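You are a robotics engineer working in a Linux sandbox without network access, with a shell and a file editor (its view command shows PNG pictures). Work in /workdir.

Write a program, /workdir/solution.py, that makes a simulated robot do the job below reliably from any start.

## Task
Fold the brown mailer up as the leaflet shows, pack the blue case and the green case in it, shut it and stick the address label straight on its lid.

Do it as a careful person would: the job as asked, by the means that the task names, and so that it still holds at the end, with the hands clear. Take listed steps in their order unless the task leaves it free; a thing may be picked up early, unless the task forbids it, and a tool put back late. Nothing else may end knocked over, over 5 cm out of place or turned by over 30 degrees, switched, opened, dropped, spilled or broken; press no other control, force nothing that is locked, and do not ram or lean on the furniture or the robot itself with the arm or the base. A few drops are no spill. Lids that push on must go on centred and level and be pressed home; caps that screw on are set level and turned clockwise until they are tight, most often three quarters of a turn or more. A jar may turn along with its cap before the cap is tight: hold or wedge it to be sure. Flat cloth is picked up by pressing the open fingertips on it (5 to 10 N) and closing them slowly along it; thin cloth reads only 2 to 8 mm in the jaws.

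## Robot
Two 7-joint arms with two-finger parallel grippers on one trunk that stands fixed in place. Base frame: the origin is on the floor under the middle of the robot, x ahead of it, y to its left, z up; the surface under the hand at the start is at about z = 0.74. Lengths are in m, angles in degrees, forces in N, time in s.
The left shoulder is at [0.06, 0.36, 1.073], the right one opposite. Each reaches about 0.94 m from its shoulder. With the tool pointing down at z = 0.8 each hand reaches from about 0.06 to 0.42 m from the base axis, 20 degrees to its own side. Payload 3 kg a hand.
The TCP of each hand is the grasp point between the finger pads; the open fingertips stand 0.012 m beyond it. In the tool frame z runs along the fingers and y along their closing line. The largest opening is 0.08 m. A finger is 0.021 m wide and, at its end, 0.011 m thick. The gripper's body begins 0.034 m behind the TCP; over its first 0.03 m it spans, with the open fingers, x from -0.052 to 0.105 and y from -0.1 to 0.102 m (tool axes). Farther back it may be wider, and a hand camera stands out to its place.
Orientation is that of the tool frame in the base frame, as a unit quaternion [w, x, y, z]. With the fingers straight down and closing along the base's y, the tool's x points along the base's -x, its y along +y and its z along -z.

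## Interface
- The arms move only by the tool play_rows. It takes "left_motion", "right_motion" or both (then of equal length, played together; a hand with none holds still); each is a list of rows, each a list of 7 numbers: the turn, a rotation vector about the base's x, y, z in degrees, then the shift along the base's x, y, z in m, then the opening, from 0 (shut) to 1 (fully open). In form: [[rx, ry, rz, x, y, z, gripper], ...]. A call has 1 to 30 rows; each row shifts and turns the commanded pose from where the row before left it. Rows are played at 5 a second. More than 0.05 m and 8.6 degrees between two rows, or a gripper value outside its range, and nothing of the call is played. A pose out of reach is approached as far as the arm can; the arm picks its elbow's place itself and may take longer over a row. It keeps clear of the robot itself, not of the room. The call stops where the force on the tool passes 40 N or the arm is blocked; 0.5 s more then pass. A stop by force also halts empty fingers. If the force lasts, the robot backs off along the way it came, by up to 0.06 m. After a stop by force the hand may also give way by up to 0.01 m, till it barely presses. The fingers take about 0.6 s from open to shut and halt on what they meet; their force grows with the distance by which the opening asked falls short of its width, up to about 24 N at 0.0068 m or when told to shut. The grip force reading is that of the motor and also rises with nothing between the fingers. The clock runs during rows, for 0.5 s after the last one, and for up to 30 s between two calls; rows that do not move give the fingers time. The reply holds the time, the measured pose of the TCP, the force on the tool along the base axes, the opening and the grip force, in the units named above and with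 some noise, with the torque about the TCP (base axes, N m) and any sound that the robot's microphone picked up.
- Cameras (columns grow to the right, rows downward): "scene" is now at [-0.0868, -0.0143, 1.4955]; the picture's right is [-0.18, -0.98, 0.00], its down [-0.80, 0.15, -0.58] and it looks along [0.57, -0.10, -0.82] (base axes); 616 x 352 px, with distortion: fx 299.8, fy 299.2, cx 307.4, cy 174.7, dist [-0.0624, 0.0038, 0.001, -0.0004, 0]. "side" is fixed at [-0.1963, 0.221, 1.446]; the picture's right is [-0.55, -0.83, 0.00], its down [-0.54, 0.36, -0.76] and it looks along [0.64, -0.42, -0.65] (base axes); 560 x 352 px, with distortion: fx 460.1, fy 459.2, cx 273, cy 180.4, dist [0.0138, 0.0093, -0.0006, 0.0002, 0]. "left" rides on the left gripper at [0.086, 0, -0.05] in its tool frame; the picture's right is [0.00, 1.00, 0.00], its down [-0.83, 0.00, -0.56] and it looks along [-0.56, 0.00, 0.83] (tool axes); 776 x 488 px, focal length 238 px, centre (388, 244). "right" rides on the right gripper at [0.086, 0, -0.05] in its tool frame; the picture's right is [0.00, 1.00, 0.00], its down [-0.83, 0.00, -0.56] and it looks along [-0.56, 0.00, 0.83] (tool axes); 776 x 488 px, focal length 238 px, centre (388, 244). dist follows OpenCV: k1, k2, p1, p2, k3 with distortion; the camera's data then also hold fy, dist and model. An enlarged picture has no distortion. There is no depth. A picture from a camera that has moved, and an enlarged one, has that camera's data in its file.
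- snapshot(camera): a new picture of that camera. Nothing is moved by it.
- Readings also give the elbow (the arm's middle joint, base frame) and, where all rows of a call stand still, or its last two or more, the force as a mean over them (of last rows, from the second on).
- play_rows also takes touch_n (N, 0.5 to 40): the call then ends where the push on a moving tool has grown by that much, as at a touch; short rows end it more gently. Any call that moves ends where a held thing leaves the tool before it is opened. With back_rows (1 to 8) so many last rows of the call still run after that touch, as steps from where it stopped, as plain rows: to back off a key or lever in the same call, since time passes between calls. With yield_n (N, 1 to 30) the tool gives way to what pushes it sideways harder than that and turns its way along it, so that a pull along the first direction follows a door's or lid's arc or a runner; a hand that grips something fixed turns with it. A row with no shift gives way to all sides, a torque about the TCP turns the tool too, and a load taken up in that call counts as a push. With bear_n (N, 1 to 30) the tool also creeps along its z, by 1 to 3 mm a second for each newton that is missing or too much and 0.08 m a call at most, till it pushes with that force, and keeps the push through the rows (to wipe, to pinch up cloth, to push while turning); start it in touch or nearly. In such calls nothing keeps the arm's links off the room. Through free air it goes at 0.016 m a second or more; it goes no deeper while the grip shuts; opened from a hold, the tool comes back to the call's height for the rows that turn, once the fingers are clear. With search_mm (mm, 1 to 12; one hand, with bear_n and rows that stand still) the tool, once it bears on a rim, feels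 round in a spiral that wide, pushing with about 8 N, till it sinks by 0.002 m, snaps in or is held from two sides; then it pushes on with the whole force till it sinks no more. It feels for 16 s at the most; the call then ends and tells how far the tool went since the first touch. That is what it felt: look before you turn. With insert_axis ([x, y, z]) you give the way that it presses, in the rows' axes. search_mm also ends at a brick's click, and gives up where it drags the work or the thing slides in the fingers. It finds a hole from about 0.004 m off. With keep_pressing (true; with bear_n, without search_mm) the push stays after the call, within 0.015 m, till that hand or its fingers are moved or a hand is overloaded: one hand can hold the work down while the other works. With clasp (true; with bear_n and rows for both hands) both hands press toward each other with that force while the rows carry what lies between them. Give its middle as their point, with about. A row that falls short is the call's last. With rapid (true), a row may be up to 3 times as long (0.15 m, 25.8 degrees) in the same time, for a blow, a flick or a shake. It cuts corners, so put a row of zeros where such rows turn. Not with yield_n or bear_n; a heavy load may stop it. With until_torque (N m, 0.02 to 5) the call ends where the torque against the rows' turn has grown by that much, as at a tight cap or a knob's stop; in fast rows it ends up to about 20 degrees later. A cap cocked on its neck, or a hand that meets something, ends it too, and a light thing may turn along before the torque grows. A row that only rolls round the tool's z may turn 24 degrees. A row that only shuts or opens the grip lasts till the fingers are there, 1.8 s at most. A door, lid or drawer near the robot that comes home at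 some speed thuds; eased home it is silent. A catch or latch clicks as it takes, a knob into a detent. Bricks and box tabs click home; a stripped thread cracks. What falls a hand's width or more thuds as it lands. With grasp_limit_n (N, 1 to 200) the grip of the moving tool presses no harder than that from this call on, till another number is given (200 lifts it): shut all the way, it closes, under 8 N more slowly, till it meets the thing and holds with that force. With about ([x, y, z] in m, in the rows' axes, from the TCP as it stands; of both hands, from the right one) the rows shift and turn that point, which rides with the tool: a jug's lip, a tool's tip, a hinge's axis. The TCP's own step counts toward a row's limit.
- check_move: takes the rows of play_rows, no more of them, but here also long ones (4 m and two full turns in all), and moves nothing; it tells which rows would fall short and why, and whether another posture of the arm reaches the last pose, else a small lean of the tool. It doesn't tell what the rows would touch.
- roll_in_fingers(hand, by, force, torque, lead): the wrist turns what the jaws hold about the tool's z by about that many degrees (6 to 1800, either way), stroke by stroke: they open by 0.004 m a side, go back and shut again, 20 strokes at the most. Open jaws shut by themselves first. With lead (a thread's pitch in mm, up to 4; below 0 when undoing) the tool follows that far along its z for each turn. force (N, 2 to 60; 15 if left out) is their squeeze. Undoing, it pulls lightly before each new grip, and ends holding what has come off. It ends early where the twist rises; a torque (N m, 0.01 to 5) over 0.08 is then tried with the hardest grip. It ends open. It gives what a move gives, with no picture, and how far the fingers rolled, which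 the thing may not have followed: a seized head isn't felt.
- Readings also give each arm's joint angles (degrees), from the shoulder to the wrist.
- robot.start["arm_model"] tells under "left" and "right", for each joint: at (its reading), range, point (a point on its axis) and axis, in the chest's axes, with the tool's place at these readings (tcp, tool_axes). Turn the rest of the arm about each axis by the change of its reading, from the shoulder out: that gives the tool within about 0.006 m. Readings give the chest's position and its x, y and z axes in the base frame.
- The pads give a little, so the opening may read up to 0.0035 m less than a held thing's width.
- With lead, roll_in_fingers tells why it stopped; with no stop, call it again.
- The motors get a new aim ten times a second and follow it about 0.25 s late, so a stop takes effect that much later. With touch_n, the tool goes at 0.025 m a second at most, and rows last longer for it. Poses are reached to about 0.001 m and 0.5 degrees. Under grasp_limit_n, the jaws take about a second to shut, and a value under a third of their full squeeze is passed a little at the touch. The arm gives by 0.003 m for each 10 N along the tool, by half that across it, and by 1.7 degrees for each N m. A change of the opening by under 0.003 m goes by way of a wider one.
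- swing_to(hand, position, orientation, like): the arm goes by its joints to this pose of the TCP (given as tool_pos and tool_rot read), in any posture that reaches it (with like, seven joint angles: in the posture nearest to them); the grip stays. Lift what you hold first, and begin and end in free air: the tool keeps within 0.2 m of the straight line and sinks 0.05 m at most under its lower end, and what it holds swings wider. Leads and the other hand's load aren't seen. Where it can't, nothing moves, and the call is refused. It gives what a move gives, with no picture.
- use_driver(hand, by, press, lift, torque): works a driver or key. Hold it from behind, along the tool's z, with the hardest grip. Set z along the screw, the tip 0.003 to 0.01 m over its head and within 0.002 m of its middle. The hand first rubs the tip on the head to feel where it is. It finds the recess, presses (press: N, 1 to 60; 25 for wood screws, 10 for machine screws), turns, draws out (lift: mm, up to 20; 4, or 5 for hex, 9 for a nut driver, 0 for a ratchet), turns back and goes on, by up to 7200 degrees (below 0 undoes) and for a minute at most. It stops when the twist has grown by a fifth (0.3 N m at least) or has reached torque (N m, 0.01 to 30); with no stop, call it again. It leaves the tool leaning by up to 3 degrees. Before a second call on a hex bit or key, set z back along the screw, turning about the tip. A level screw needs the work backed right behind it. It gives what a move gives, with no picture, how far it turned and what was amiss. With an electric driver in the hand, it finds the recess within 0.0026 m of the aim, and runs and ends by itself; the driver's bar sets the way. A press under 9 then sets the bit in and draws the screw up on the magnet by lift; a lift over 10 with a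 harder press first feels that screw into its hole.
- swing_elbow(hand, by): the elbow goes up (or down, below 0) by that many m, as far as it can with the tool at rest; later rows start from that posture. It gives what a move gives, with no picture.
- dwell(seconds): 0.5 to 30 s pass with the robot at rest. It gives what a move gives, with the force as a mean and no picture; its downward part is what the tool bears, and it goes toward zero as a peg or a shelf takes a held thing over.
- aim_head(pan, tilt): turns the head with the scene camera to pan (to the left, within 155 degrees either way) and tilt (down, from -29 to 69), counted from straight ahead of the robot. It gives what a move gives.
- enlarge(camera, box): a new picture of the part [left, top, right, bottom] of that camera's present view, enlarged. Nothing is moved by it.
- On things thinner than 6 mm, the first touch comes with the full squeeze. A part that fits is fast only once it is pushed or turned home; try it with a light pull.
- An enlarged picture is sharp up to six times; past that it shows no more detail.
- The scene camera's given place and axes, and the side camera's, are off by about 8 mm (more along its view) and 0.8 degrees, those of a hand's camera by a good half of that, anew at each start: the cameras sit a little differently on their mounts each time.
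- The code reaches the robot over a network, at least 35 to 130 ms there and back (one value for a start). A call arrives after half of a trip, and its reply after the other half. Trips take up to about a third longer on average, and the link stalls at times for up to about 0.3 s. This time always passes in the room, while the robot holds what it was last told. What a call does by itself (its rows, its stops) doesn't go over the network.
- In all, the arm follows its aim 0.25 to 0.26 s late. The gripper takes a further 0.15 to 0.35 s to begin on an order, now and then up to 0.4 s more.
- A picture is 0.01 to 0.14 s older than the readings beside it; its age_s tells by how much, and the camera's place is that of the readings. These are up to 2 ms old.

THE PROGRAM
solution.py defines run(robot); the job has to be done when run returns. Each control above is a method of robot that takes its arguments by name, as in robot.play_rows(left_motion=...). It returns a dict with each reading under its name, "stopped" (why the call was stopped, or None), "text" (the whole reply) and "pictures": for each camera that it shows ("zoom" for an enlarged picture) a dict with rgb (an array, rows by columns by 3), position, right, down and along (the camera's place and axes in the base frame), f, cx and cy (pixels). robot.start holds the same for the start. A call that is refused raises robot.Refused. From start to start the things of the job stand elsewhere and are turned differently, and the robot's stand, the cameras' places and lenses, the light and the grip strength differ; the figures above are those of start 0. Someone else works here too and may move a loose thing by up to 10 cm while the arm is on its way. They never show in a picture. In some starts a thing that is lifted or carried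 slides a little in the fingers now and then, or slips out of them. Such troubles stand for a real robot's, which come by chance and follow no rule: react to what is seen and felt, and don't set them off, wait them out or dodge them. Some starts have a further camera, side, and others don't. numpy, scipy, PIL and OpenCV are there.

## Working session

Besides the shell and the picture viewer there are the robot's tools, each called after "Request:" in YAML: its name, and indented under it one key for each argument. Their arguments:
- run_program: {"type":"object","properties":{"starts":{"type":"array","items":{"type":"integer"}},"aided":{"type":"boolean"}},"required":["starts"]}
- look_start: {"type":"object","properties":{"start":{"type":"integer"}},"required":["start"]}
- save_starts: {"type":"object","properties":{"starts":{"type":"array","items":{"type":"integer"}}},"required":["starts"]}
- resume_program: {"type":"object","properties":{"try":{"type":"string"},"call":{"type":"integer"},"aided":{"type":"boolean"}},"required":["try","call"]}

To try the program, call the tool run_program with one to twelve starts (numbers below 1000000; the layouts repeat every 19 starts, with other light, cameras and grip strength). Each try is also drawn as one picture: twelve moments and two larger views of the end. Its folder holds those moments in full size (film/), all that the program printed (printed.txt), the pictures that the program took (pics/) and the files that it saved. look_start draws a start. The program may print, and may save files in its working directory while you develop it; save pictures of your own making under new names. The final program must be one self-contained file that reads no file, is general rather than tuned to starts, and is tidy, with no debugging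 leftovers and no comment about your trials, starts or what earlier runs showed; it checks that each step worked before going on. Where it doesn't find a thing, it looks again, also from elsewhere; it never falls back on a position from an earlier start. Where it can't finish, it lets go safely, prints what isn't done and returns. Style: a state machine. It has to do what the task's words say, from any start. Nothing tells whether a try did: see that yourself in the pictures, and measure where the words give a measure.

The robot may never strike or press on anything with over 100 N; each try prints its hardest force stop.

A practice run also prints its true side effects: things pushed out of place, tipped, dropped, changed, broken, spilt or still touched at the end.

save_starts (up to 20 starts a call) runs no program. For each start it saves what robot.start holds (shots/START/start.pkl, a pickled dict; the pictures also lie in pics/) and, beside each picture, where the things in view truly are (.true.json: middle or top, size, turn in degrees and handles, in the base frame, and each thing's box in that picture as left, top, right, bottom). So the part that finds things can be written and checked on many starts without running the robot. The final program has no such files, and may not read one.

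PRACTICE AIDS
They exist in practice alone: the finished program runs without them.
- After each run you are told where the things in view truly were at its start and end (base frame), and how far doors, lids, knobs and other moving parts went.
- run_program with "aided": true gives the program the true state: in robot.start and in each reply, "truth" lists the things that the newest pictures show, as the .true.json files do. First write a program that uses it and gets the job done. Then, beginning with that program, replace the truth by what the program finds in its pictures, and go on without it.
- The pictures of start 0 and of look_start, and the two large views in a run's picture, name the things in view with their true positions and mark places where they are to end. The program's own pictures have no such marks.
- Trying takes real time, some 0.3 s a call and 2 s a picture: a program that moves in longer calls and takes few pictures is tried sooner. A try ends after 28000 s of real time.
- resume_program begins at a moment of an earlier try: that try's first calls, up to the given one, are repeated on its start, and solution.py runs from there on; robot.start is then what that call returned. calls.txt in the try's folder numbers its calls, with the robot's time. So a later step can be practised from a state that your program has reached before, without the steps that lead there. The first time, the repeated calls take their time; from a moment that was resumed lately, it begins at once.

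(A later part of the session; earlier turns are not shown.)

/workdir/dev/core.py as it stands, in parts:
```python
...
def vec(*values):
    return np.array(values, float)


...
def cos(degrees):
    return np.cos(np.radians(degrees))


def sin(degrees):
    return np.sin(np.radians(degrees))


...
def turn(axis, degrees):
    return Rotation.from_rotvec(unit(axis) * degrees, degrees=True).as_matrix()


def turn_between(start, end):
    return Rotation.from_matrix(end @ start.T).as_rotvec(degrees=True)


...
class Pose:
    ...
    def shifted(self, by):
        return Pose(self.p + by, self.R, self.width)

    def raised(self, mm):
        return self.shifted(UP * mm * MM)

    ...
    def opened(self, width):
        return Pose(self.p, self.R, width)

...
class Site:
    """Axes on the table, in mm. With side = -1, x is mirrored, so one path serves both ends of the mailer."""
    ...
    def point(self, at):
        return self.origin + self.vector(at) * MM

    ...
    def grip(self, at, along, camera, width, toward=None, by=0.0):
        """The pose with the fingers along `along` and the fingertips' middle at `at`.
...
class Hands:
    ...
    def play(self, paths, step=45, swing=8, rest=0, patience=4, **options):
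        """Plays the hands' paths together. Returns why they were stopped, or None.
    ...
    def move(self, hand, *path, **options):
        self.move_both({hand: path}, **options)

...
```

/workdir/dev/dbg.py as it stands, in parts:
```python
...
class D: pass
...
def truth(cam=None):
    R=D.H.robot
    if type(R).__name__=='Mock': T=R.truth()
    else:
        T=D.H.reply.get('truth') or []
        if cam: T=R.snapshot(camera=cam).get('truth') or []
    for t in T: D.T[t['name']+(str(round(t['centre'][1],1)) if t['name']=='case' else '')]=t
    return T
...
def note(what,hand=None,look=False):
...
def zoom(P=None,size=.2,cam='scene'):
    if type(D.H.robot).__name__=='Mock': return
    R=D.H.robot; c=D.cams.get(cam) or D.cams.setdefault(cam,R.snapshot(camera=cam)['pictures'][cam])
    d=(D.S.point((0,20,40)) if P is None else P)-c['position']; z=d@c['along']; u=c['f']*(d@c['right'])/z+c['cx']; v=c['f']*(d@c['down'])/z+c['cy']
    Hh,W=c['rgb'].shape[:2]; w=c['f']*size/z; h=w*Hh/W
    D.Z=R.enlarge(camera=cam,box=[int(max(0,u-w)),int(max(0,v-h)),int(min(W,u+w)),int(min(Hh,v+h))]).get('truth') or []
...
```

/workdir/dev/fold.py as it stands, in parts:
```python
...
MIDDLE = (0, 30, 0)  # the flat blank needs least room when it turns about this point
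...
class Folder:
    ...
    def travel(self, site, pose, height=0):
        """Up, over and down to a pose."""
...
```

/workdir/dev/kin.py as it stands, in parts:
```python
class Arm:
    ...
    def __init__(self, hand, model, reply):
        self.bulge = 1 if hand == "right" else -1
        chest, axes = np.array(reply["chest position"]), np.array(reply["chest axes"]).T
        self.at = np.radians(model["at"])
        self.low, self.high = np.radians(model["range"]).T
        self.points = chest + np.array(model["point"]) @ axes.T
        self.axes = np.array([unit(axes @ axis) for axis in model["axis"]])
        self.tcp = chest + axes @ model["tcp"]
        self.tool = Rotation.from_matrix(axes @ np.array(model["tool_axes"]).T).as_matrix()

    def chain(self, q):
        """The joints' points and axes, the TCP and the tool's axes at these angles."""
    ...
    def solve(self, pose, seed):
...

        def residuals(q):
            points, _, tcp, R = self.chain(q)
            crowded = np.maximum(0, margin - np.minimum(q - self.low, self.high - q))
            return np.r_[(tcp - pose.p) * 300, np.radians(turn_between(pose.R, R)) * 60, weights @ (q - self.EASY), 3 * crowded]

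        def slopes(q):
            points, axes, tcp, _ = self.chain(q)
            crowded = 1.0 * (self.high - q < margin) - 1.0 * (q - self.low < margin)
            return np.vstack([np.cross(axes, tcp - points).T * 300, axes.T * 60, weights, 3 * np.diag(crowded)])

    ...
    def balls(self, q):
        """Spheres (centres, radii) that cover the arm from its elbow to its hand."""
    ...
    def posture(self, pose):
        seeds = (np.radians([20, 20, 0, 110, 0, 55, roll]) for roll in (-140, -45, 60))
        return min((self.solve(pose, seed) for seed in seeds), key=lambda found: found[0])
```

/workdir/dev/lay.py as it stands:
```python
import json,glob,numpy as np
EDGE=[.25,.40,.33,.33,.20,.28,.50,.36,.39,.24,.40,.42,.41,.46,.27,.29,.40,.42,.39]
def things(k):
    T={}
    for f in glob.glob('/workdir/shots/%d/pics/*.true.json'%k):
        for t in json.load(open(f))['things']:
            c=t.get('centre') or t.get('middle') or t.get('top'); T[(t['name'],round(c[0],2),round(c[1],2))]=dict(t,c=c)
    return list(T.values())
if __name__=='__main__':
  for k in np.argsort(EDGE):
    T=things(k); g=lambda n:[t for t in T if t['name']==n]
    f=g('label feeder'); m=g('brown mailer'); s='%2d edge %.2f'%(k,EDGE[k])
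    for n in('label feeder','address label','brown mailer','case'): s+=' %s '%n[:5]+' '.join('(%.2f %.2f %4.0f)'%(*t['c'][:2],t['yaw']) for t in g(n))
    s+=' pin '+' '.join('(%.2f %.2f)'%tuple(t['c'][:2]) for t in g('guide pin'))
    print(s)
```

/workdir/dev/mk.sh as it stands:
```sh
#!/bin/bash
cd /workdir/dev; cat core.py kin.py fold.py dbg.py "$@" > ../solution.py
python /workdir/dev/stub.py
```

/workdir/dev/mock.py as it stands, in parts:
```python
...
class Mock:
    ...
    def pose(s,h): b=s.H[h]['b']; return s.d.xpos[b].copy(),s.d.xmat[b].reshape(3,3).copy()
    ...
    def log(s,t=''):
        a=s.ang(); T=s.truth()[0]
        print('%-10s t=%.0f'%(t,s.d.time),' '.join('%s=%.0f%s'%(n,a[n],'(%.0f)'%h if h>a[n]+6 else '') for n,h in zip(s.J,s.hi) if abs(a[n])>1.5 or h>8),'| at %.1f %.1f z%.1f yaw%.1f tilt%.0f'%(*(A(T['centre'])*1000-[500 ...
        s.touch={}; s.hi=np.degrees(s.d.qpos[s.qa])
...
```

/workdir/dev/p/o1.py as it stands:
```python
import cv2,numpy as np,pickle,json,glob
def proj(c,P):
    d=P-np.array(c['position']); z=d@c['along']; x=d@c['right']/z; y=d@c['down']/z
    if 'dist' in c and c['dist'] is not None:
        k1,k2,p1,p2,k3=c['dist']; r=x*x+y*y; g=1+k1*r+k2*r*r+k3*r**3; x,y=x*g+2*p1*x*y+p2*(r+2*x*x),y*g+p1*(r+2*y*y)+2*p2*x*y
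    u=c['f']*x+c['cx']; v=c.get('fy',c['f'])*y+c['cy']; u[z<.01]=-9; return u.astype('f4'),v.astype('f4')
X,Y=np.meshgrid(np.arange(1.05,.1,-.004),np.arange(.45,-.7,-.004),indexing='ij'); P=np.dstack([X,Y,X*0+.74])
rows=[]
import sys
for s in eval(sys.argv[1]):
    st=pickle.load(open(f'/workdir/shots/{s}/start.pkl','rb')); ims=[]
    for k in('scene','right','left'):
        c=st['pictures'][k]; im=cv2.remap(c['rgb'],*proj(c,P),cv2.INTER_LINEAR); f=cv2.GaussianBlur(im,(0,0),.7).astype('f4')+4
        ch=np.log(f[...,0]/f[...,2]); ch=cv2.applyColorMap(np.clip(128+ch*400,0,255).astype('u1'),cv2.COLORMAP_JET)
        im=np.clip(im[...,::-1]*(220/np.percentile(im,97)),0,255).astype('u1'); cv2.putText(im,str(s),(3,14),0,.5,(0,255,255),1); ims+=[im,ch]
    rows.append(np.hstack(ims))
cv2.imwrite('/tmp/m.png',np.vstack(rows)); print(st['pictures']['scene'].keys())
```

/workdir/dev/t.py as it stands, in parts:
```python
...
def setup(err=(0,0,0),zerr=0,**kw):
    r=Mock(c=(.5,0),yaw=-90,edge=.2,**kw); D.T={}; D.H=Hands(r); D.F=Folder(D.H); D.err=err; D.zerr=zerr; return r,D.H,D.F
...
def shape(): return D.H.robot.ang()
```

```bash
cd /workdir/dev; cp kin.py kin_v1.py; python - <<'E'
s=open('kin.py').read()
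s=s.replace('''        self.bulge = 1 if hand == "right" else -1
''','''        self.bulge = 1 if hand == "right" else -1
        self.wall = -np.inf
''')
s=s.replace('''        def residuals(q):
            points, _, tcp, R = self.chain(q)
            crowded = np.maximum(0, margin - np.minimum(q - self.low, self.high - q))
            return np.r_[(tcp - pose.p) * 300, np.radians(turn_between(pose.R, R)) * 60, weights @ (q - self.EASY), 3 * crowded]
''','''        def residuals(q):
            points, _, tcp, R = self.chain(q)
            crowded = np.maximum(0, margin - np.minimum(q - self.low, self.high - q))
            walled = np.maximum(0, self.wall + 0.13 - points[[3, 5], 1])
            return np.r_[(tcp - pose.p) * 300, np.radians(turn_between(pose.R, R)) * 60, weights @ (q - self.EASY), 3 * crowded, 25 * walled]
''')
s=s.replace('''            return np.vstack([np.cross(axes, tcp - points).T * 300, axes.T * 60, weights, 3 * np.diag(crowded)])''','''            walled = [-np.cross(axes, points[k] - points)[:, 1] * (np.arange(7) < k) * (points[k, 1] < self.wall + 0.13) for k in (3, 5)]
            return np.vstack([np.cross(axes, tcp - points).T * 300, axes.T * 60, weights, 3 * np.diag(crowded), 25 * np.array(walled)])''')
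open('kin.py','w').write(s)
E
cat > p/o3.py <<'E'
import cv2,numpy as np,pickle,json,glob,sys
exec(open('o1.py').read().split('X,Y=')[0])
xs=np.arange(.08,1.1,.004); ys=np.arange(-.75,.52,.004)
X,Y=np.meshgrid(xs,ys,indexing='ij'); P=np.dstack([X,Y,X*0+.74]); out={}
for s in range(19):
    st=pickle.load(open(f'/workdir/shots/{s}/start.pkl','rb')); c=st['pictures']['scene']
    f=cv2.GaussianBlur(cv2.remap(c['rgb'],*proj(c,P),cv2.INTER_LINEAR).astype('f4'),(0,0),.8)+4; w=np.log(f[...,0]/f[...,2])
    d,l=102,200
    def step(k): return np.exp(-((cv2.filter2D(w,-1,k)-.22)/.14)**2)
    k=np.array([[1,0,0,0,-1]],'f4'); E=[step(k.T),step(-k.T),step(k),step(-k)]
    a=[cv2.boxFilter(e,-1,k,anchor=(0,0),normalize=False) for e,k in zip(E,((l,1),(l,1),(1,d),(1,d)))]
    n,m=w.shape[0]-d,w.shape[1]-l
    S=(a[0][:n,:m]+a[1][d:,:m])/l+(a[2][:n,:m]+a[3][:n,l:])/d; i,j=np.unravel_index(S.argmax(),S.shape)
    out[s]=(xs[i],ys[j]); S2=S.copy(); S2[:,max(0,j-8):j+8]=0; print(s,'%.3f %.3f q %.2f second %.2f'%(xs[i],ys[j],S[i,j],S2.max()))
pickle.dump(out,open('mats.pkl','wb'))
E
cd p; python o3.py; cd ..; cat > p/k1.py <<'E'
exec(open('/workdir/dev/t.py').read())
from lay import things
import pickle; M=pickle.load(open('/workdir/dev/p/mats.pkl','rb'))
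r,H,F=setup(); arm=H.arms['right']
def lab_pose(S,pitch,swing,cam):
    n=vec(0,sin(pitch),cos(pitch)); z=turn(n,swing)@vec(0,cos(pitch),-sin(pitch))
    c=np.cross(n,z); c*=cam*np.sign(c[0])
    return S.grip((0,-21,75),z,c,30)
for k in range(19):
    t=[t for t in things(k) if t['name']=='address label'][0]; S=Site(vec(*t['c'][:2],.74),t['yaw']); s='%2d (%.2f %.2f %4.0f)'%(k,*t['c'][:2],t['yaw']); arm.wall=M[k][1]-.015
    for pitch,swing,cam in((45,0,-1),(55,0,-1),(55,-15,-1),(45,-15,-1),(45,15,-1)):
        p=lab_pose(S,pitch,swing,cam); c,q=arm.posture(p); b,rad=arm.balls(q)
        s+=' | %4.1f y%4.0f q4 %3.0f q6 %3.0f q7 %4.0f'%(c,((b[:,1]-rad).min()-arm.wall)*1000,*np.degrees(q[[3,5,6]]))
    print(s)
E
python p/k1.py
```

```text
0 0.272 -0.554 q 2.00 second 1.42
1 0.432 -0.514 q 1.85 second 1.15
2 0.356 -0.510 q 1.74 second 1.28
3 0.348 -0.518 q 2.02 second 1.39
4 0.220 -0.518 q 2.24 second 1.57
5 0.308 -0.566 q 1.40 second 1.08
6 0.516 -0.514 q 1.49 second 1.03
7 0.376 -0.570 q 1.49 second 1.07
8 0.412 -0.586 q 1.51 second 1.04
9 0.264 -0.606 q 1.57 second 1.48
10 0.420 -0.514 q 2.07 second 1.37
11 0.452 -0.510 q 1.48 second 1.15
12 0.412 -0.498 q 1.91 second 1.34
13 0.480 -0.566 q 1.71 second 1.40
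14 0.264 -0.574 q 1.47 second 1.16
15 0.336 -0.602 q 1.71 second 1.34
16 0.428 -0.522 q 1.84 second 1.25
17 0.440 -0.522 q 2.17 second 1.22
18 0.404 -0.534 q 1.81 second 1.18
 0 (0.46 -0.49  -77) |  1.1 y -38 q4 157 q6  34 q7  -71 |  0.5 y  -9 q4 154 q6  21 q7  -62 |  0.9 y  27 q4 157 q6  31 q7  -57 |  1.3 y  -2 q4 160 q6  37 q7  -81 |  2.5 y -76 q4 155 q6  40 q7  -54
 1 (0.68 -0.40 -103) |  0.5 y   6 q4 121 q6  16 q7 -118 |  0.3 y  89 q4 113 q6  -1 q7  -23 |  0.2 y  10 q4 123 q6  25 q7 -164 |  0.2 y  10 q4 125 q6  31 q7 -144 |  0.4 y  62 q4 124 q6  23 q7  -39
 2 (0.57 -0.42 -104) |  0.8 y  64 q4 146 q6  40 q7   16 |  0.5 y  62 q4 137 q6  14 q7  -17 |  0.2 y  10 q4 140 q6  24 q7 -148 |  0.2 y  10 q4 143 q6  33 q7 -130 |  0.6 y  10 q4 142 q6  29 q7  -52
 3 (0.50 -0.44  -54) |  1.8 y -69 q4 151 q6  38 q7  -65 |  0.7 y -49 q4 149 q6  25 q7  -54 |  0.4 y  -5 q4 149 q6  22 q7  -84 |  0.9 y -26 q4 154 q6  38 q7  -82 |  4.2 y-120 q4 146 q6  50 q7  -50
 4 (0.51 -0.34  -90) |  1.1 y 136 q4 157 q6  46 q7   11 |  0.7 y 136 q4 150 q6  24 q7  -15 |  0.2 y  34 q4 150 q6  25 q7 -141 |  0.2 y  44 q4 153 q6  35 q7 -124 |  0.4 y  49 q4 152 q6  31 q7  -65
 5 (0.42 -0.48  -68) |  1.1 y -30 q4 162 q6  37 q7  -73 |  0.5 y  -7 q4 160 q6  25 q7  -63 |  0.6 y -11 q4 160 q6  22 q7  -97 |  0.8 y -23 q4 165 q6  36 q7  -95 |  2.4 y -80 q4 159 q6  43 q7  -55
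 6 (0.80 -0.39 -119) |  0.2 y  10 q4 100 q6  24 q7 -151 |  0.1 y  10 q4 100 q6  19 q7 -176 |  0.1 y  17 q4  96 q6  42 q7 -178 |  0.1 y  23 q4  98 q6  44 q7 -162 |  0.4 y  96 q4  93 q6   6 q7   -5
 7 (0.43 -0.48  -69) |  0.8 y -22 q4 160 q6  36 q7  -72 |  0.3 y   2 q4 158 q6  23 q7  -62 |  0.6 y  -3 q4 157 q6  21 q7  -96 |  0.7 y -15 q4 162 q6  34 q7  -95 |  1.9 y -71 q4 157 q6  42 q7  -54
 8 (0.65 -0.47  -63) |  0.2 y -10 q4 125 q6  23 q7  -53 |  0.1 y   5 q4 126 q6  10 q7  -31 |  0.2 y  51 q4 119 q6   6 q7  -76 |  0.2 y  21 q4 124 q6  20 q7  -82 |  1.1 y -67 q4 123 q6  37 q7  -33
 9 (0.55 -0.44 -118) |  0.2 y  74 q4 145 q6  31 q7 -117 |  0.2 y  71 q4 141 q6  18 q7 -131 |  0.1 y  95 q4 143 q6  32 q7 -149 |  0.2 y 102 q4 145 q6  41 q7 -133 |  1.1 y 138 q4 150 q6  46 q7   12
10 (0.64 -0.36 -119) |  0.2 y  12 q4 131 q6  32 q7 -129 |  0.1 y  10 q4 129 q6  22 q7 -145 |  0.1 y  28 q4 127 q6  40 q7 -158 |  0.1 y  36 q4 129 q6  46 q7 -143 |  0.5 y   4 q4 129 q6  23 q7 -103
11 (0.56 -0.44  -69) |  1.1 y -37 q4 145 q6  46 q7  -50 |  0.4 y -25 q4 140 q6  19 q7  -49 |  0.5 y  19 q4 139 q6  19 q7  -65 |  0.8 y  16 q4 145 q6  35 q7  -66 |  3.0 y -98 q4 141 q6  43 q7  -45
12 (0.62 -0.43  -60) |  1.6 y -68 q4 132 q6  36 q7  -52 |  0.7 y -51 q4 130 q6  21 q7  -38 |  0.3 y  -3 q4 127 q6  14 q7  -67 |  0.6 y  -9 q4 134 q6  36 q7  -60 |  4.2 y-123 q4 128 q6  49 q7  -38
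13 (0.66 -0.47  -90) |  0.4 y  52 q4 123 q6  20 q7  -53 |  0.2 y  53 q4 117 q6   2 q7  -47 |  0.5 y   5 q4 115 q6   2 q7 -131 |  0.6 y   5 q4 124 q6  21 q7 -134 |  0.2 y  -2 q4 125 q6  26 q7  -42
14 (0.55 -0.47  -80) |  0.2 y   6 q4 142 q6  25 q7  -73 |  0.2 y  36 q4 138 q6  11 q7  -62 |  0.6 y  74 q4 142 q6  24 q7  -39 |  1.0 y  72 q4 149 q6  46 q7  -22 |  0.4 y -23 q4 143 q6  35 q7  -49
15 (0.60 -0.53  -79) |  0.3 y   4 q4 132 q6  28 q7  -57 |  0.1 y  10 q4 128 q6   9 q7  -46 |  0.4 y  40 q4 127 q6  13 q7  -61 |  0.7 y  38 q4 134 q6  30 q7  -59 |  1.2 y -59 q4 131 q6  31 q7  -41
16 (0.50 -0.40  -59) |  0.4 y -16 q4 153 q6  33 q7  -69 |  0.1 y   2 q4 150 q6  19 q7  -60 |  0.5 y  32 q4 150 q6  20 q7  -87 |  0.5 y  -2 q4 154 q6  32 q7  -93 |  1.5 y -70 q4 150 q6  43 q7  -51
17 (0.52 -0.42  -84) |  0.7 y   5 q4 151 q6  28 q7  -75 |  0.4 y  35 q4 146 q6  15 q7  -62 |  0.7 y  -3 q4 147 q6  18 q7 -133 |  1.2 y  74 q4 155 q6  42 q7    1 |  0.5 y -14 q4 151 q6  35 q7  -55
18 (0.63 -0.44  -58) |  0.7 y -44 q4 130 q6  30 q7  -54 |  0.2 y -26 q4 129 q6  18 q7  -37 |  0.2 y  19 q4 124 q6   8 q7  -81 |  0.3 y   7 q4 131 q6  26 q7  -76 |  2.5 y -97 q4 126 q6  45 q7  -37
```

```bash
cd /workdir/dev; cat > e31.py <<'E'
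def lab(what,cam='right'):
    T=[t for t in truth(cam) if t['name']=='address label']; note(what,'right'); print('   ',T)
def main(H,F,S):
    t=D.T['address label']; L=Site(vec(*t['centre'][:2],.74),t['yaw']); arm=H.arms['right']; k=int(np.argmin([abs(t['centre'][0]-x) for x in(.65,.625,.416)]))
    arm.wall=(-.60,-.515,-.58)[k]; depth=(12,10,14)[k]; grip=(200,8,200)[k]
    def jaws(S,y,z,pitch,swing,w):
        n=vec(0,sin(pitch),cos(pitch)); a=turn(n,swing)@vec(0,cos(pitch),-sin(pitch)); c=np.cross(n,a)
        return S.grip((0,y,z),a,-c*np.sign(c[0]),w)
    for sw in(0,-15,-30,-40):
        p=jaws(L,-33+depth,75,50,sw,30); c,q=arm.posture(p); b,rad=arm.balls(q); gap=(b[:,1]-rad).min()-arm.wall
        if gap>.015 and c<1.5: break
    print('swing',sw,gap,c)
    F.travel(L,jaws(L,-55,100,50,sw,30)); lab('hover')
    H.move('right',jaws(L,-50,75,50,sw,30),p,step=8,rest=2); lab('at'); zoom(L.point((0,0,75)),.08)
    H.move('right',p.opened(0),rest=3,patience=0,grasp_limit_n=grip); lab('shut'); zoom(L.point((0,0,75)),.08)
    for dy,dz in((2,10),(5,22),(8,36),(8,60)):
        print(H.play({'right':[jaws(L,-33+depth+dy,75+dz,50,sw,0)]},step=4,patience=0)); lab('peel')
    zoom(L.point((0,0,110)),.08)
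    B=Site(S.point(MIDDLE),-90); n=66-depth
    H.move('right',H.aim['right'].raised(40),jaws(B,0,170,64,0,0),patience=0,step=25); lab('over')
    H.move('right',jaws(B,0,3+n*sin(64)+8,64,0,0),step=15,patience=0); lab('near'); zoom(B.point((0,20,20)),.08)
    for a in(55,35,12):
        print(H.play({'right':[jaws(B,n*cos(64)-n*cos(a),3+n*sin(a),64,0,0)]},step=4,patience=0)); lab('lay'); zoom(B.point((0,20,20)),.08)
    H.move('right',H.aim['right'].raised(5).opened(14),rest=2); lab('open'); zoom(B.point((0,20,20)),.08)
    H.move('right',H.aim['right'].shifted(vec(-.025,0,0)),step=3); lab('back')
    H.move('right',H.aim['right'].raised(50)); lab('up'); zoom(B.point((0,0,20)),.08)
E
./mk.sh e31.py
```

```text
stub ok 16 []
```

Request:
run_program:
  starts: [8,12,5]
  aided: true

```text
start 8: the program ran to its end; ended at 37 s after 43 calls; force stops 1, the hardest at 40 N; side effects: order label is still touched; picture: runs/056_start8/film.png
truly, at the start (base frame, m): brown mailer middle [0.528, -0.121, 0.741], turned -104.0 degrees; case middle [0.734, 0.2, 0.748], turned 80.0 degrees; brown mailer inside top [0.532, -0.122, 0.743], turned -104.0 degrees; case middle [0.669, 0.064, 0.748], turned -111.0 degrees; address label middle [0.65, -0.473, 0.815], turned -63.0 degrees; brown mailer left inner wall middle [0.571, 0.051, 0.741], turned to -0.0 degrees (shut 90.0, open 0.0); guide pin middle [0.54, 0.315, 0.792], turned -90.0 degrees; brown mailer left wall top middle [0.563, 0.02, 0.741], turned to -0.0 degrees (shut 90.0, open 0.0); small black plate middle [0.655, 0.325, 0.76], turned -90.0 degrees; guide pin middle [0.49, 0.315, 0.792], turned -90.0 degrees; brown mailer left outer wall middle [0.555, -0.011, 0.741], turned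 to -0.0 degrees (shut 90.0, open 0.0); brown mailer left back ear middle [0.623, -0.042, 0.741], turned to 0.0 degrees (shut 90.0, open 0.0); pin block middle [0.515, 0.315, 0.752], turned -90.0 degrees; brown mailer right inner wall middle [0.486, -0.292, 0.741], turned to -0.0 degrees (shut 90.0, open 0.0); brown mailer right wall top middle [0.494, -0.261, 0.741], turned to -0.0 degrees (shut 90.0, open 0.0); brown mailer right back ear middle [0.575, -0.235, 0.741], turned to 0.0 degrees (shut 90.0, open 0.0)
truly, at the end (base frame, m): brown mailer middle [0.551, -0.117, 0.741], turned -102.0 degrees; case middle [0.734, 0.2, 0.748], turned 80.0 degrees; brown mailer inside top [0.555, -0.118, 0.743], turned -102.0 degrees; case middle [0.669, 0.064, 0.748], turned -111.0 degrees; address label middle [0.505, -0.126, 0.786], turned -84.0 degrees; brown mailer front wall middle [0.478, -0.102, 0.742], turned to 0.0 degrees (shut 90.0, open 0.0); brown mailer right front ear middle [0.46, -0.2, 0.742], turned to 0.3 degrees (shut 90.0, open 0.0); brown mailer right outer wall middle [0.528, -0.227, 0.742], turned to 0.4 degrees (shut 90.0, open 0.0); brown mailer left front ear middle [0.5, -0.005, 0.742], turned to 0.0 degrees (shut 90.0, open 0.0); brown mailer back wall middle [0.624, -0.132, 0.741], turned to 0.0 degrees (shut 90.0, open 0.0); brown mailer right wall top middle [0.522, -0.259, 0.742], turned to -0.0 degrees (shut 90.0, open 0.0); brown mailer left outer wall middle [0.574, -0.007, 0.742], turned to 0.2 degrees (shut 90.0, open 0.0); brown mailer right back ear middle [0.602, -0.229, 0.742], turned to 0.5 degrees (shut 90.0, open 0.0); brown mailer right inner wall middle [0.515, -0.29, 0.742], turned to -0.0 degrees (shut 90.0, open 0.0);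 brown mailer left back ear middle [0.642, -0.034, 0.742], turned to 0.3 degrees (shut 90.0, open 0.0); brown mailer left wall top middle [0.58, 0.025, 0.742], turned to -0.0 degrees (shut 90.0, open 0.0)
truly, parts that move: brown mailer left inner wall turns from 90 (shut) to 0 (open) degrees: -0 at the start, -0 to -0 on the way, -0 at the end; brown mailer left wall top turns from 90 (shut) to 0 (open) degrees: -0 at the start, -0 to -0 on the way, -0 at the end; brown mailer left outer wall turns from 90 (shut) to 0 (open) degrees: -0 at the start, -0 to -0 on the way, -0 at the end; brown mailer left back ear turns from 90 (shut) to 0 (open) degrees: 0 at the start, 0 to 0 on the way, 0 at the end; brown mailer right inner wall turns from 90 (shut) to 0 (open) degrees: -0 at the start, -0 to -0 on the way, -0 at the end; brown mailer right wall top turns from 90 (shut) to 0 (open) degrees: -0 at the start, -0 to -0 on the way, -0 at the end; brown mailer right back ear turns from 90 (shut) to 0 (open) degrees: 0 at the start, 0 to 0 on the way, 0 at the end; brown mailer left front ear turns from 90 (shut) to 0 (open) degrees: -0 at the start, -0 to -0 on the way, -0 at the end
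abel', 'centre': [0.654, -0.474, 0.836], 'size': [0.05, 0.066, 0.0], 'yaw': -63.0, 'tilt': 39, 'foot_top_z': [0.815, 0.858]}]
None
peel     t=18 r p[323.5 187.8 142.2] e[ 0.2  2.  -1.7] F[ 0.1  0.  -0.4] T[ 0.7  1.2 -1. ] w0.0 
    [{'name': 'address label', 'centre': [0.65, -0.476, 0.855], 'size': [0.05, 0.066, 0.0], 'yaw': -63.0, 'tilt': 52, 'foot_top_z': [0.829, 0.881]}]
over     t=23 r p[  0.8  25.5 179.4] e[-0.5  0.6 -1.4] F[ 0.5 -1.   0.1] T[ 1.5 -1.7  0. ] w0.0 
    [{'name': 'address label', 'centre': [0.565, -0.124, 0.888], 'size': [0.05, 0.066, 0.0], 'yaw': -83.0, 'tilt': 65, 'foot_top_z': [0.853, 0.923]}]
near     t=25 r p[ 0.5 25.5 70.1] e[-0.8  0.6 -0.2] F[-0.1 -0.8  0.2] T[ 4.1 -0.   0. ] w0.0 
    [{'name': 'address label', 'centre': [0.564, -0.125, 0.778], 'size': [0.05, 0.066, 0.0], 'yaw': -83.0, 'tilt': 65, 'foot_top_z': [0.743, 0.812]}]
None
lay      t=27 r p[ 2.9 18.9 57.3] e[-0.1  1.1 -0.7] F[-0.2  0.6  0.1] T[-1.9 -0.5  0. ] w0.0 
    [{'name': 'address label', 'centre': [0.566, -0.125, 0.772], 'size': [0.05, 0.066, 0.0], 'yaw': -83.0, 'tilt': 49, 'foot_top_z': [0.743, 0.8]}]
None
lay      t=29 r p[ 7.   6.5 43.4] e[ 0.8  1.6 -1.4] F[ 0.6 -0.2 -0.8] T[-1.2  0.7  3. ] w0.0 
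    [{'name': 'address label', 'centre': [0.556, -0.127, 0.765], 'size': [0.05, 0.066, 0.0], 'yaw': -83.0, 'tilt': 34, 'foot_top_z': [0.743, 0.787]}]
stopped in row 6 (right hand): the force on the tool passed its limit at 40 N (the readings are from after the stop); the commanded pose is now the measured one
lay      t=31 r p[ 9.5 -1.8 27.5] e[0. 0. 0.] F[ 1.1 -0.9  1.1] T[0.7 5.3 4. ] w0.0 
    [{'name': 'address label', 'centre': [0.55, -0.128, 0.757], 'size': [0.05, 0.066, 0.0], 'yaw': -84.0, 'tilt': 12, 'foot_top_z': [0.743, 0.771]}]
open     t=33 r p[ 8.4 -1.  33.6] e[-1.1  0.8  1.1] F[-0.2  0.   0.1] T[-1.9 -4.6 -2. ] w14.1 
    [{'name': 'address label', 'centre': [0.542, -0.128, 0.757], 'size': [0.05, 0.066, 0.0], 'yaw': -84.0, 'tilt': 13, 'foot_top_z': [0.743, 0.771]}]
back     t=36 r p[ 13.6 -26.5  32.3] e[-1.9 -0.5 -0.2] F[-0.2 -0.4 -0.8] T[ 0.5 -1.9 -2. ] w14.1 
    [{'name': 'address label', 'centre': [0.517, -0.128, 0.757], 'size': [0.05, 0.066, 0.0], 'yaw': -84.0, 'tilt': 12, 'foot_top_z': [0.743, 0.771]}]
up       t=37 r p[ 12.2 -26.1  82.8] e[-3.4 -0.1  0.3] F[-0.3  0.1  0.9] T[-1.9 -4.6  1. ] w14.1 
    [{'name': 'address label', 'centre': [0.505, -0.126, 0.787], 'size': [0.05, 0.066, 0.0], 'yaw': -84.0, 'tilt': 65, 'foot_top_z': [0.752, 0.821]}]

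start 12: the program ran to its end; ended at 7 s after 5 calls; force stops 0; side effects: none; picture: runs/056_start12/film.png
truly, at the start (base frame, m): brown mailer middle [0.627, -0.158, 0.742], turned -30.0 degrees; case middle [0.696, 0.238, 0.748], turned -43.0 degrees; brown mailer inside top [0.629, -0.155, 0.743], turned -30.0 degrees; case middle [0.522, 0.068, 0.748], turned -137.0 degrees; address label middle [0.625, -0.434, 0.815], turned -60.0 degrees; brown mailer left lid wing middle [0.622, 0.015, 0.742], turned to -0.0 degrees (shut 90.0, open 0.0); brown mailer tuck flap middle [0.737, 0.028, 0.742], turned to 0.0 degrees (shut 90.0, open 0.0); brown mailer lid middle [0.702, -0.031, 0.742], turned to -0.0 degrees (shut 90.0, open 0.0); guide pin middle [0.54, 0.365, 0.792], turned -90.0 degrees; brown mailer left back ear middle [0.578, -0.045, 0.742], turned to 0.0 degrees (shut 90.0, open 0.0); small black plate middle [0.655, 0.375, 0.76], turned -90.0 degrees; brown mailer left front ear middle [0.504, -0.171, 0.742], turned to -0.0 degrees (shut 90.0, open 0.0); brown mailer front wall middle [0.59, -0.222, 0.742], turned to -0.0 degrees (shut 90.0, open 0.0); guide pin middle [0.49, 0.365, 0.792], turned -90.0 degrees; label feeder middle [0.668, -0.409, 0.777], turned -60.0 degrees; leaflet middle [0.928, 0.002, 0.873], turned -78.0 degrees
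truly, at the end (base frame, m): brown mailer middle [0.627, -0.158, 0.742], turned -30.0 degrees; case middle [0.696, 0.238, 0.748], turned -43.0 degrees; brown mailer inside top [0.629, -0.155, 0.743], turned -30.0 degrees; case middle [0.522, 0.068, 0.748], turned -137.0 degrees; address label middle [0.625, -0.434, 0.815], turned -60.0 degrees; label feeder middle [0.668, -0.409, 0.777], turned -60.0 degrees; brown mailer left lid wing middle [0.622, 0.015, 0.742], turned to -0.0 degrees (shut 90.0, open 0.0); brown mailer tuck flap middle [0.737, 0.028, 0.742], turned to 0.0 degrees (shut 90.0, open 0.0); brown mailer lid middle [0.702, -0.031, 0.742], turned to -0.0 degrees (shut 90.0, open 0.0); brown mailer right front ear middle [0.676, -0.272, 0.742], turned to -0.0 degrees (shut 90.0, open 0.0); guide pin middle [0.54, 0.365, 0.792], turned -90.0 degrees; brown mailer left back ear middle [0.578, -0.045, 0.742], turned to 0.0 degrees (shut 90.0, open 0.0); small black plate middle [0.655, 0.375, 0.76], turned -90.0 degrees; brown mailer front wall middle [0.59, -0.222, 0.742], turned to -0.0 degrees (shut 90.0, open 0.0); guide pin middle [0.49, 0.365, 0.792], turned -90.0 degrees; brown mailer back wall middle [0.665, -0.094, 0.742], turned to -0.1 degrees (shut 90.0, open 0.0)
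truly, parts that move: brown mailer left lid wing turns from 90 (shut) to 0 (open) degrees: -0 at the start, -0 to -0 on the way, -0 at the end; brown mailer tuck flap turns from 90 (shut) to 0 (open) degrees: 0 at the start, 0 to 0 on the way, 0 at the end; brown mailer lid turns from 90 (shut) to 0 (open) degrees: -0 at the start, -0 to -0 on the way, -0 at the end; brown mailer left back ear turns from 90 (shut) to 0 (open) degrees: 0 at the start, 0 to 0 on the way, 0 at the end; brown mailer left front ear turns from 90 (shut) to 0 (open) degrees: -0 at the start, -0 to -0 on the way, -0 at the end; brown mailer front wall turns from 90 (shut) to 0 (open) degrees: -0 at the start, -0 to -0 on the way, -0 at the end; brown mailer right front ear turns from 90 (shut) to 0 (open) degrees: -0 at the start, -0 to -0 on the way, -0 at the end; brown mailer back wall turns from 90 (shut) to 0 (open) degrees: -0.1 at the start, -0.1 to -0.1 on the way, -0.1 at the end
swing -40 -0.013302512654606469 0.9203525983656743
TROUBLE the right hand was stopped: stopped (right hand): the arm was blocked; the commanded pose is now the measured one ['the right forearm leant on something, up to 14 N', 'stops so far: 1', 'stopped (right hand): the arm was blocked; the commanded pose is now the measured one']
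trouble  t=6 l p[-130.6  273.1  269.8] e[ 1.1 -0.7 -0.4] F[-0.4  0.3  0.5] T[-2.4  2.1  1. ] w79.9 
trouble  t=6 r p[ 101.3 -273.3  265.2] e[0. 0. 0.] F[-0.  -0.7 -0.3] T[ 1.4 -0.4  1. ] w30.6  |  @[0. 0. 2.] 0 0

start 5: the program ran to its end; ended at 7 s after 6 calls; force stops 0; side effects: none; picture: runs/056_start5/film.png
truly, at the start (base frame, m): brown mailer middle [0.398, -0.176, 0.741], turned -92.0 degrees; case middle [0.599, 0.186, 0.748], turned -107.0 degrees; brown mailer inside top [0.402, -0.176, 0.743], turned -92.0 degrees; case middle [0.582, 0.045, 0.748], turned 56.0 degrees; address label middle [0.416, -0.479, 0.815], turned -68.0 degrees; label feeder middle [0.463, -0.461, 0.777], turned -68.0 degrees; brown mailer right inner wall middle [0.392, -0.352, 0.741], turned to -0.0 degrees (shut 90.0, open 0.0); brown mailer right wall top middle [0.393, -0.321, 0.741], turned to -0.0 degrees (shut 90.0, open 0.0); brown mailer right outer wall middle [0.395, -0.288, 0.741], turned to -0.0 degrees (shut 90.0, open 0.0); brown mailer right back ear middle [0.468, -0.278, 0.741], turned to 0.0 degrees (shut 90.0, open 0.0); brown mailer right front ear middle [0.322, -0.273, 0.741], turned to -0.0 degrees (shut 90.0, open 0.0); brown mailer left lid wing middle [0.548, -0.088, 0.741], turned to 0.0 degrees (shut 90.0, open 0.0); brown mailer right lid wing middle [0.542, -0.274, 0.741], turned to 0.0 degrees (shut 90.0, open 0.0); brown mailer left back ear middle [0.474, -0.079, 0.741], turned to 0.0 degrees (shut 90.0, open 0.0); brown mailer tuck flap middle [0.615, -0.183, 0.741], turned to -0.0 degrees (shut 90.0, open 0.0); brown mailer back wall middle [0.473, -0.178, 0.741], turned to -0.0 degrees (shut 90.0, open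 0.0)
truly, at the end (base frame, m): brown mailer middle [0.398, -0.176, 0.741], turned -92.0 degrees; case middle [0.599, 0.186, 0.748], turned -107.0 degrees; brown mailer inside top [0.402, -0.176, 0.743], turned -92.0 degrees; case middle [0.582, 0.045, 0.748], turned 56.0 degrees; address label middle [0.416, -0.479, 0.815], turned -68.0 degrees; label feeder middle [0.463, -0.461, 0.777], turned -68.0 degrees; brown mailer right inner wall middle [0.392, -0.352, 0.741], turned to -0.0 degrees (shut 90.0, open 0.0); brown mailer right wall top middle [0.393, -0.321, 0.741], turned to -0.0 degrees (shut 90.0, open 0.0); brown mailer left lid wing middle [0.548, -0.088, 0.741], turned to 0.0 degrees (shut 90.0, open 0.0); brown mailer right outer wall middle [0.395, -0.288, 0.741], turned to -0.0 degrees (shut 90.0, open 0.0); brown mailer right front ear middle [0.322, -0.273, 0.741], turned to -0.0 degrees (shut 90.0, open 0.0); brown mailer right back ear middle [0.468, -0.278, 0.741], turned to 0.0 degrees (shut 90.0, open 0.0); brown mailer left back ear middle [0.474, -0.079, 0.741], turned to 0.0 degrees (shut 90.0, open 0.0); brown mailer tuck flap middle [0.615, -0.183, 0.741], turned to -0.0 degrees (shut 90.0, open 0.0); brown mailer lid middle [0.546, -0.181, 0.741], turned to -0.0 degrees (shut 90.0, open 0.0); brown mailer left inner wall middle [0.404, 0.0, 0.741], turned to -0.0 degrees (shut 90.0, open 0.0)
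truly, parts that move: brown mailer right inner wall turns from 90 (shut) to 0 (open) degrees: -0 at the start, -0 to -0 on the way, -0 at the end; brown mailer right wall top turns from 90 (shut) to 0 (open) degrees: -0 at the start, -0 to -0 on the way, -0 at the end; brown mailer right outer wall turns from 90 (shut) to 0 (open) degrees: -0 at the start, -0 to -0 on the way, -0 at the end; brown mailer right back ear turns from 90 (shut) to 0 (open) degrees: 0 at the start, 0 to 0 on the way, 0 at the end; brown mailer right front ear turns from 90 (shut) to 0 (open) degrees: -0 at the start, -0 to -0 on the way, -0 at the end; brown mailer left lid wing turns from 90 (shut) to 0 (open) degrees: 0 at the start, 0 to 0 on the way, 0 at the end; brown mailer right lid wing turns from 90 (shut) to 0 (open) degrees: 0 at the start, 0 to 0 on the way, 0 at the end; brown mailer left back ear turns from 90 (shut) to 0 (open) degrees: 0 at the start, 0 to 0 on the way, 0 at the end
swing -40 0.03693668943448014 1.656691689961372
travel   t=6 r p[319.6 -32.2 251.8] e[-0.3 -1.9 -0.2] F[ 0.2 -0.4 -0.4] T[ 1. -1. -1.] w29.3 q[-47 -48  52 174 145   8 -51] elbow[ -3. -17. 132.] 
TROUBLE the right hand was stopped: out of reach ["right hand out of reach, approached as far as the arm can: row 1 (row 1: the arm would meet the robot's body; short by 0.031 m and 0.0 degrees)", "right joints allow a turn about the tool's z of: [200.0, -150.0]"]
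trouble  t=7 l p[-215.5  235.   287.2] e[0. 0. 0.] F[-0.3 -0.7  0.1] T[-3.  -1.1  0. ] w79.7 
trouble  t=7 r p[319.8 -30.3 247.8] e[0. 0. 0.] F[ 0.4 -0.9 -0.1] T[ 0. -1.  0.] w29.3  |  @[0. 0. 1.] 0 0
```

```bash
cd /workdir; for d in $(ls -d runs/* | tail -3); do echo $d; stat -c '%y %n' $d/pics/000_scene.png $d/printed.txt; cut -c1-260 $d/printed.txt; done
```

```text
runs/056_start12
1970-01-01 00:00:00.000000000 +0000 runs/056_start12/pics/000_scene.png
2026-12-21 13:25:59.910324550 +0000 runs/056_start12/printed.txt
swing -40 -0.013302512654606469 0.9203525983656743
TROUBLE the right hand was stopped: stopped (right hand): the arm was blocked; the commanded pose is now the measured one ['the right forearm leant on something, up to 14 N', 'stops so far: 1', 'stopped (right hand): the arm was blocked; the commanded pose is 
trouble  t=6 l p[-130.6  273.1  269.8] e[ 1.1 -0.7 -0.4] F[-0.4  0.3  0.5] T[-2.4  2.1  1. ] w79.9 
trouble  t=6 r p[ 101.3 -273.3  265.2] e[0. 0. 0.] F[-0.  -0.7 -0.3] T[ 1.4 -0.4  1. ] w30.6  |  @[0. 0. 2.] 0 0
runs/056_start5
1970-01-01 00:00:00.000000000 +0000 runs/056_start5/pics/000_scene.png
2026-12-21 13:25:56.338324427 +0000 runs/056_start5/printed.txt
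swing -40 0.03693668943448014 1.656691689961372
travel   t=6 r p[319.6 -32.2 251.8] e[-0.3 -1.9 -0.2] F[ 0.2 -0.4 -0.4] T[ 1. -1. -1.] w29.3 q[-47 -48  52 174 145   8 -51] elbow[ -3. -17. 132.] 
TROUBLE the right hand was stopped: out of reach ["right hand out of reach, approached as far as the arm can: row 1 (row 1: the arm would meet the robot's body; short by 0.031 m and 0.0 degrees)", "right joints allow a turn about the tool's z of: [200.0, -150.
trouble  t=7 l p[-215.5  235.   287.2] e[0. 0. 0.] F[-0.3 -0.7  0.1] T[-3.  -1.1  0. ] w79.7 
trouble  t=7 r p[319.8 -30.3 247.8] e[0. 0. 0.] F[ 0.4 -0.9 -0.1] T[ 0. -1.  0.] w29.3  |  @[0. 0. 1.] 0 0
runs/056_start8
1970-01-01 00:00:00.000000000 +0000 runs/056_start8/pics/000_scene.png
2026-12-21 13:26:54.678326438 +0000 runs/056_start8/printed.txt
swing -15 0.031491061050806346 0.21957825107545068
travel   t=5 r p[351.5 154.  251.8] e[ 0.7 -0.1 -0.2] F[-0.7  1.3 -0.4] T[-0.2 -3.2  3. ] w30.2 q[-10   1   2 138  90   9 -28] elbow[ 15. -38. 139.] 
hover    t=6 r p[352.  154.3 109.3] e[1.2 0.2 0.4] F[ 0.5 -0.6  2.8] T[-3.2 -3.9  0. ] w30.2 
    [{'name': 'address label', 'centre': [0.65, -0.473, 0.815], 'size': [0.05, 0.066, 0.0], 'yaw': -63.0, 'tilt': 0, 'foot_top_z': [0.815, 0.816]}]
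at       t=9 r p[327.4 179.1  83.5] e[-1.1 -0.6 -0.4] F[-0.8 -0.3 -0.2] T[ 1.2 -0.7  2. ] w30.2 
    [{'name': 'address label', 'centre': [0.65, -0.473, 0.815], 'size': [0.05, 0.066, 0.0], 'yaw': -63.0, 'tilt': 0, 'foot_top_z': [0.815, 0.816]}]
shut     t=12 r p[327.6 179.2  83.3] e[-1.  -0.5 -0.6] F[ 0.2 -0.6  0.4] T[ 2.2  3.6 -5. ] w0.0 
    [{'name': 'address label', 'centre': [0.64, -0.479, 0.824], 'size': [0.05, 0.066, 0.0], 'yaw': -63.0, 'tilt': 60, 'foot_top_z': [0.804, 0.843]}]
None
peel     t=13 r p[325.6 182.2  93.4] e[-1.6  0.9 -0.5] F[-0.2  0.5  0. ] T[-0.2  1.  -1. ] w0.0 
    [{'name': 'address label', 'centre': [0.651, -0.474, 0.823], 'size': [0.05, 0.066, 0.0], 'yaw': -63.0, 'tilt': 17, 'foot_top_z': [0.814, 0.831]}]
None
peel     t=15 r p[325.6 183.5 106.1] e[ 0.3 -0.   0.2] F[-0.3  0.7  0.4] T[-2.9 -0.7 -1. ] w0.0 
    [{'name': 'address label', 'centre': [0.653, -0.473, 0.829], 'size': [0.05, 0.066, 0.0], 'yaw': -63.0, 'tilt': 23, 'foot_top_z': [0.815, 0.843]}]
None
peel     t=17 r p[322.9 185.4 119.2] e[-0.3 -0.4 -0.7] F[-0.  -0.3  0.4] T[1.5 2.4 0. ] w0.0 
    [{'name': 'address label', 'centre': [0.654, -0.474, 0.836], 'size': [0.05, 0.066, 0.0], 'yaw': -63.0, 'tilt': 39, 'foot_top_z': [0.815, 0.858]}]
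None
peel     t=18 r p[323.5 187.8 142.2] e[ 0.2  2.  -1.7] F[ 0.1  0.  -0.4] T[ 0.7  1.2 -1. ] w0.0 
    [{'name': 'address label', 'centre': [0.65, -0.476, 0.855], 'size': [0.05, 0.066, 0.0], 'yaw': -63.0, 'tilt': 52, 'foot_top_z': [0.829, 0.881]}]
over     t=23 r p[  0.8  25.5 179.4] e[-0.5  0.6 -1.4] F[ 0.5 -1.   0.1] T[ 1.5 -1.7  0. ] w0.0 
    [{'name': 'address label', 'centre': [0.565, -0.124, 0.888], 'size': [0.05, 0.066, 0.0], 'yaw': -83.0, 'tilt': 65, 'foot_top_z': [0.853, 0.923]}]
near     t=25 r p[ 0.5 25.5 70.1] e[-0.8  0.6 -0.2] F[-0.1 -0.8  0.2] T[ 4.1 -0.   0. ] w0.0 
    [{'name': 'address label', 'centre': [0.564, -0.125, 0.778], 'size': [0.05, 0.066, 0.0], 'yaw': -83.0, 'tilt': 65, 'foot_top_z': [0.743, 0.812]}]
None
lay      t=27 r p[ 2.9 18.9 57.3] e[-0.1  1.1 -0.7] F[-0.2  0.6  0.1] T[-1.9 -0.5  0. ] w0.0 
    [{'name': 'address label', 'centre': [0.566, -0.125, 0.772], 'size': [0.05, 0.066, 0.0], 'yaw': -83.0, 'tilt': 49, 'foot_top_z': [0.743, 0.8]}]
None
lay      t=29 r p[ 7.   6.5 43.4] e[ 0.8  1.6 -1.4] F[ 0.6 -0.2 -0.8] T[-1.2  0.7  3. ] w0.0 
    [{'name': 'address label', 'centre': [0.556, -0.127, 0.765], 'size': [0.05, 0.066, 0.0], 'yaw': -83.0, 'tilt': 34, 'foot_top_z': [0.743, 0.787]}]
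stopped in row 6 (right hand): the force on the tool passed its limit at 40 N (the readings are from after the stop); the commanded pose is now the measured one
lay      t=31 r p[ 9.5 -1.8 27.5] e[0. 0. 0.] F[ 1.1 -0.9  1.1] T[0.7 5.3 4. ] w0.0 
    [{'name': 'address label', 'centre': [0.55, -0.128, 0.757], 'size': [0.05, 0.066, 0.0], 'yaw': -84.0, 'tilt': 12, 'foot_top_z': [0.743, 0.771]}]
open     t=33 r p[ 8.4 -1.  33.6] e[-1.1  0.8  1.1] F[-0.2  0.   0.1] T[-1.9 -4.6 -2. ] w14.1 
    [{'name': 'address label', 'centre': [0.542, -0.128, 0.757], 'size': [0.05, 0.066, 0.0], 'yaw': -84.0, 'tilt': 13, 'foot_top_z': [0.743, 0.771]}]
back     t=36 r p[ 13.6 -26.5  32.3] e[-1.9 -0.5 -0.2] F[-0.2 -0.4 -0.8] T[ 0.5 -1.9 -2. ] w14.1 
    [{'name': 'address label', 'centre': [0.517, -0.128, 0.757], 'size': [0.05, 0.066, 0.0], 'yaw': -84.0, 'tilt': 12, 'foot_top_z': [0.743, 0.771]}]
up       t=37 r p[ 12.2 -26.1  82.8] e[-3.4 -0.1  0.3] F[-0.3  0.1  0.9] T[-1.9 -4.6  1. ] w14.1 
    [{'name': 'address label', 'centre': [0.505, -0.126, 0.787], 'size': [0.05, 0.066, 0.0], 'yaw': -84.0, 'tilt': 65, 'foot_top_z': [0.752, 0.821]}]
```

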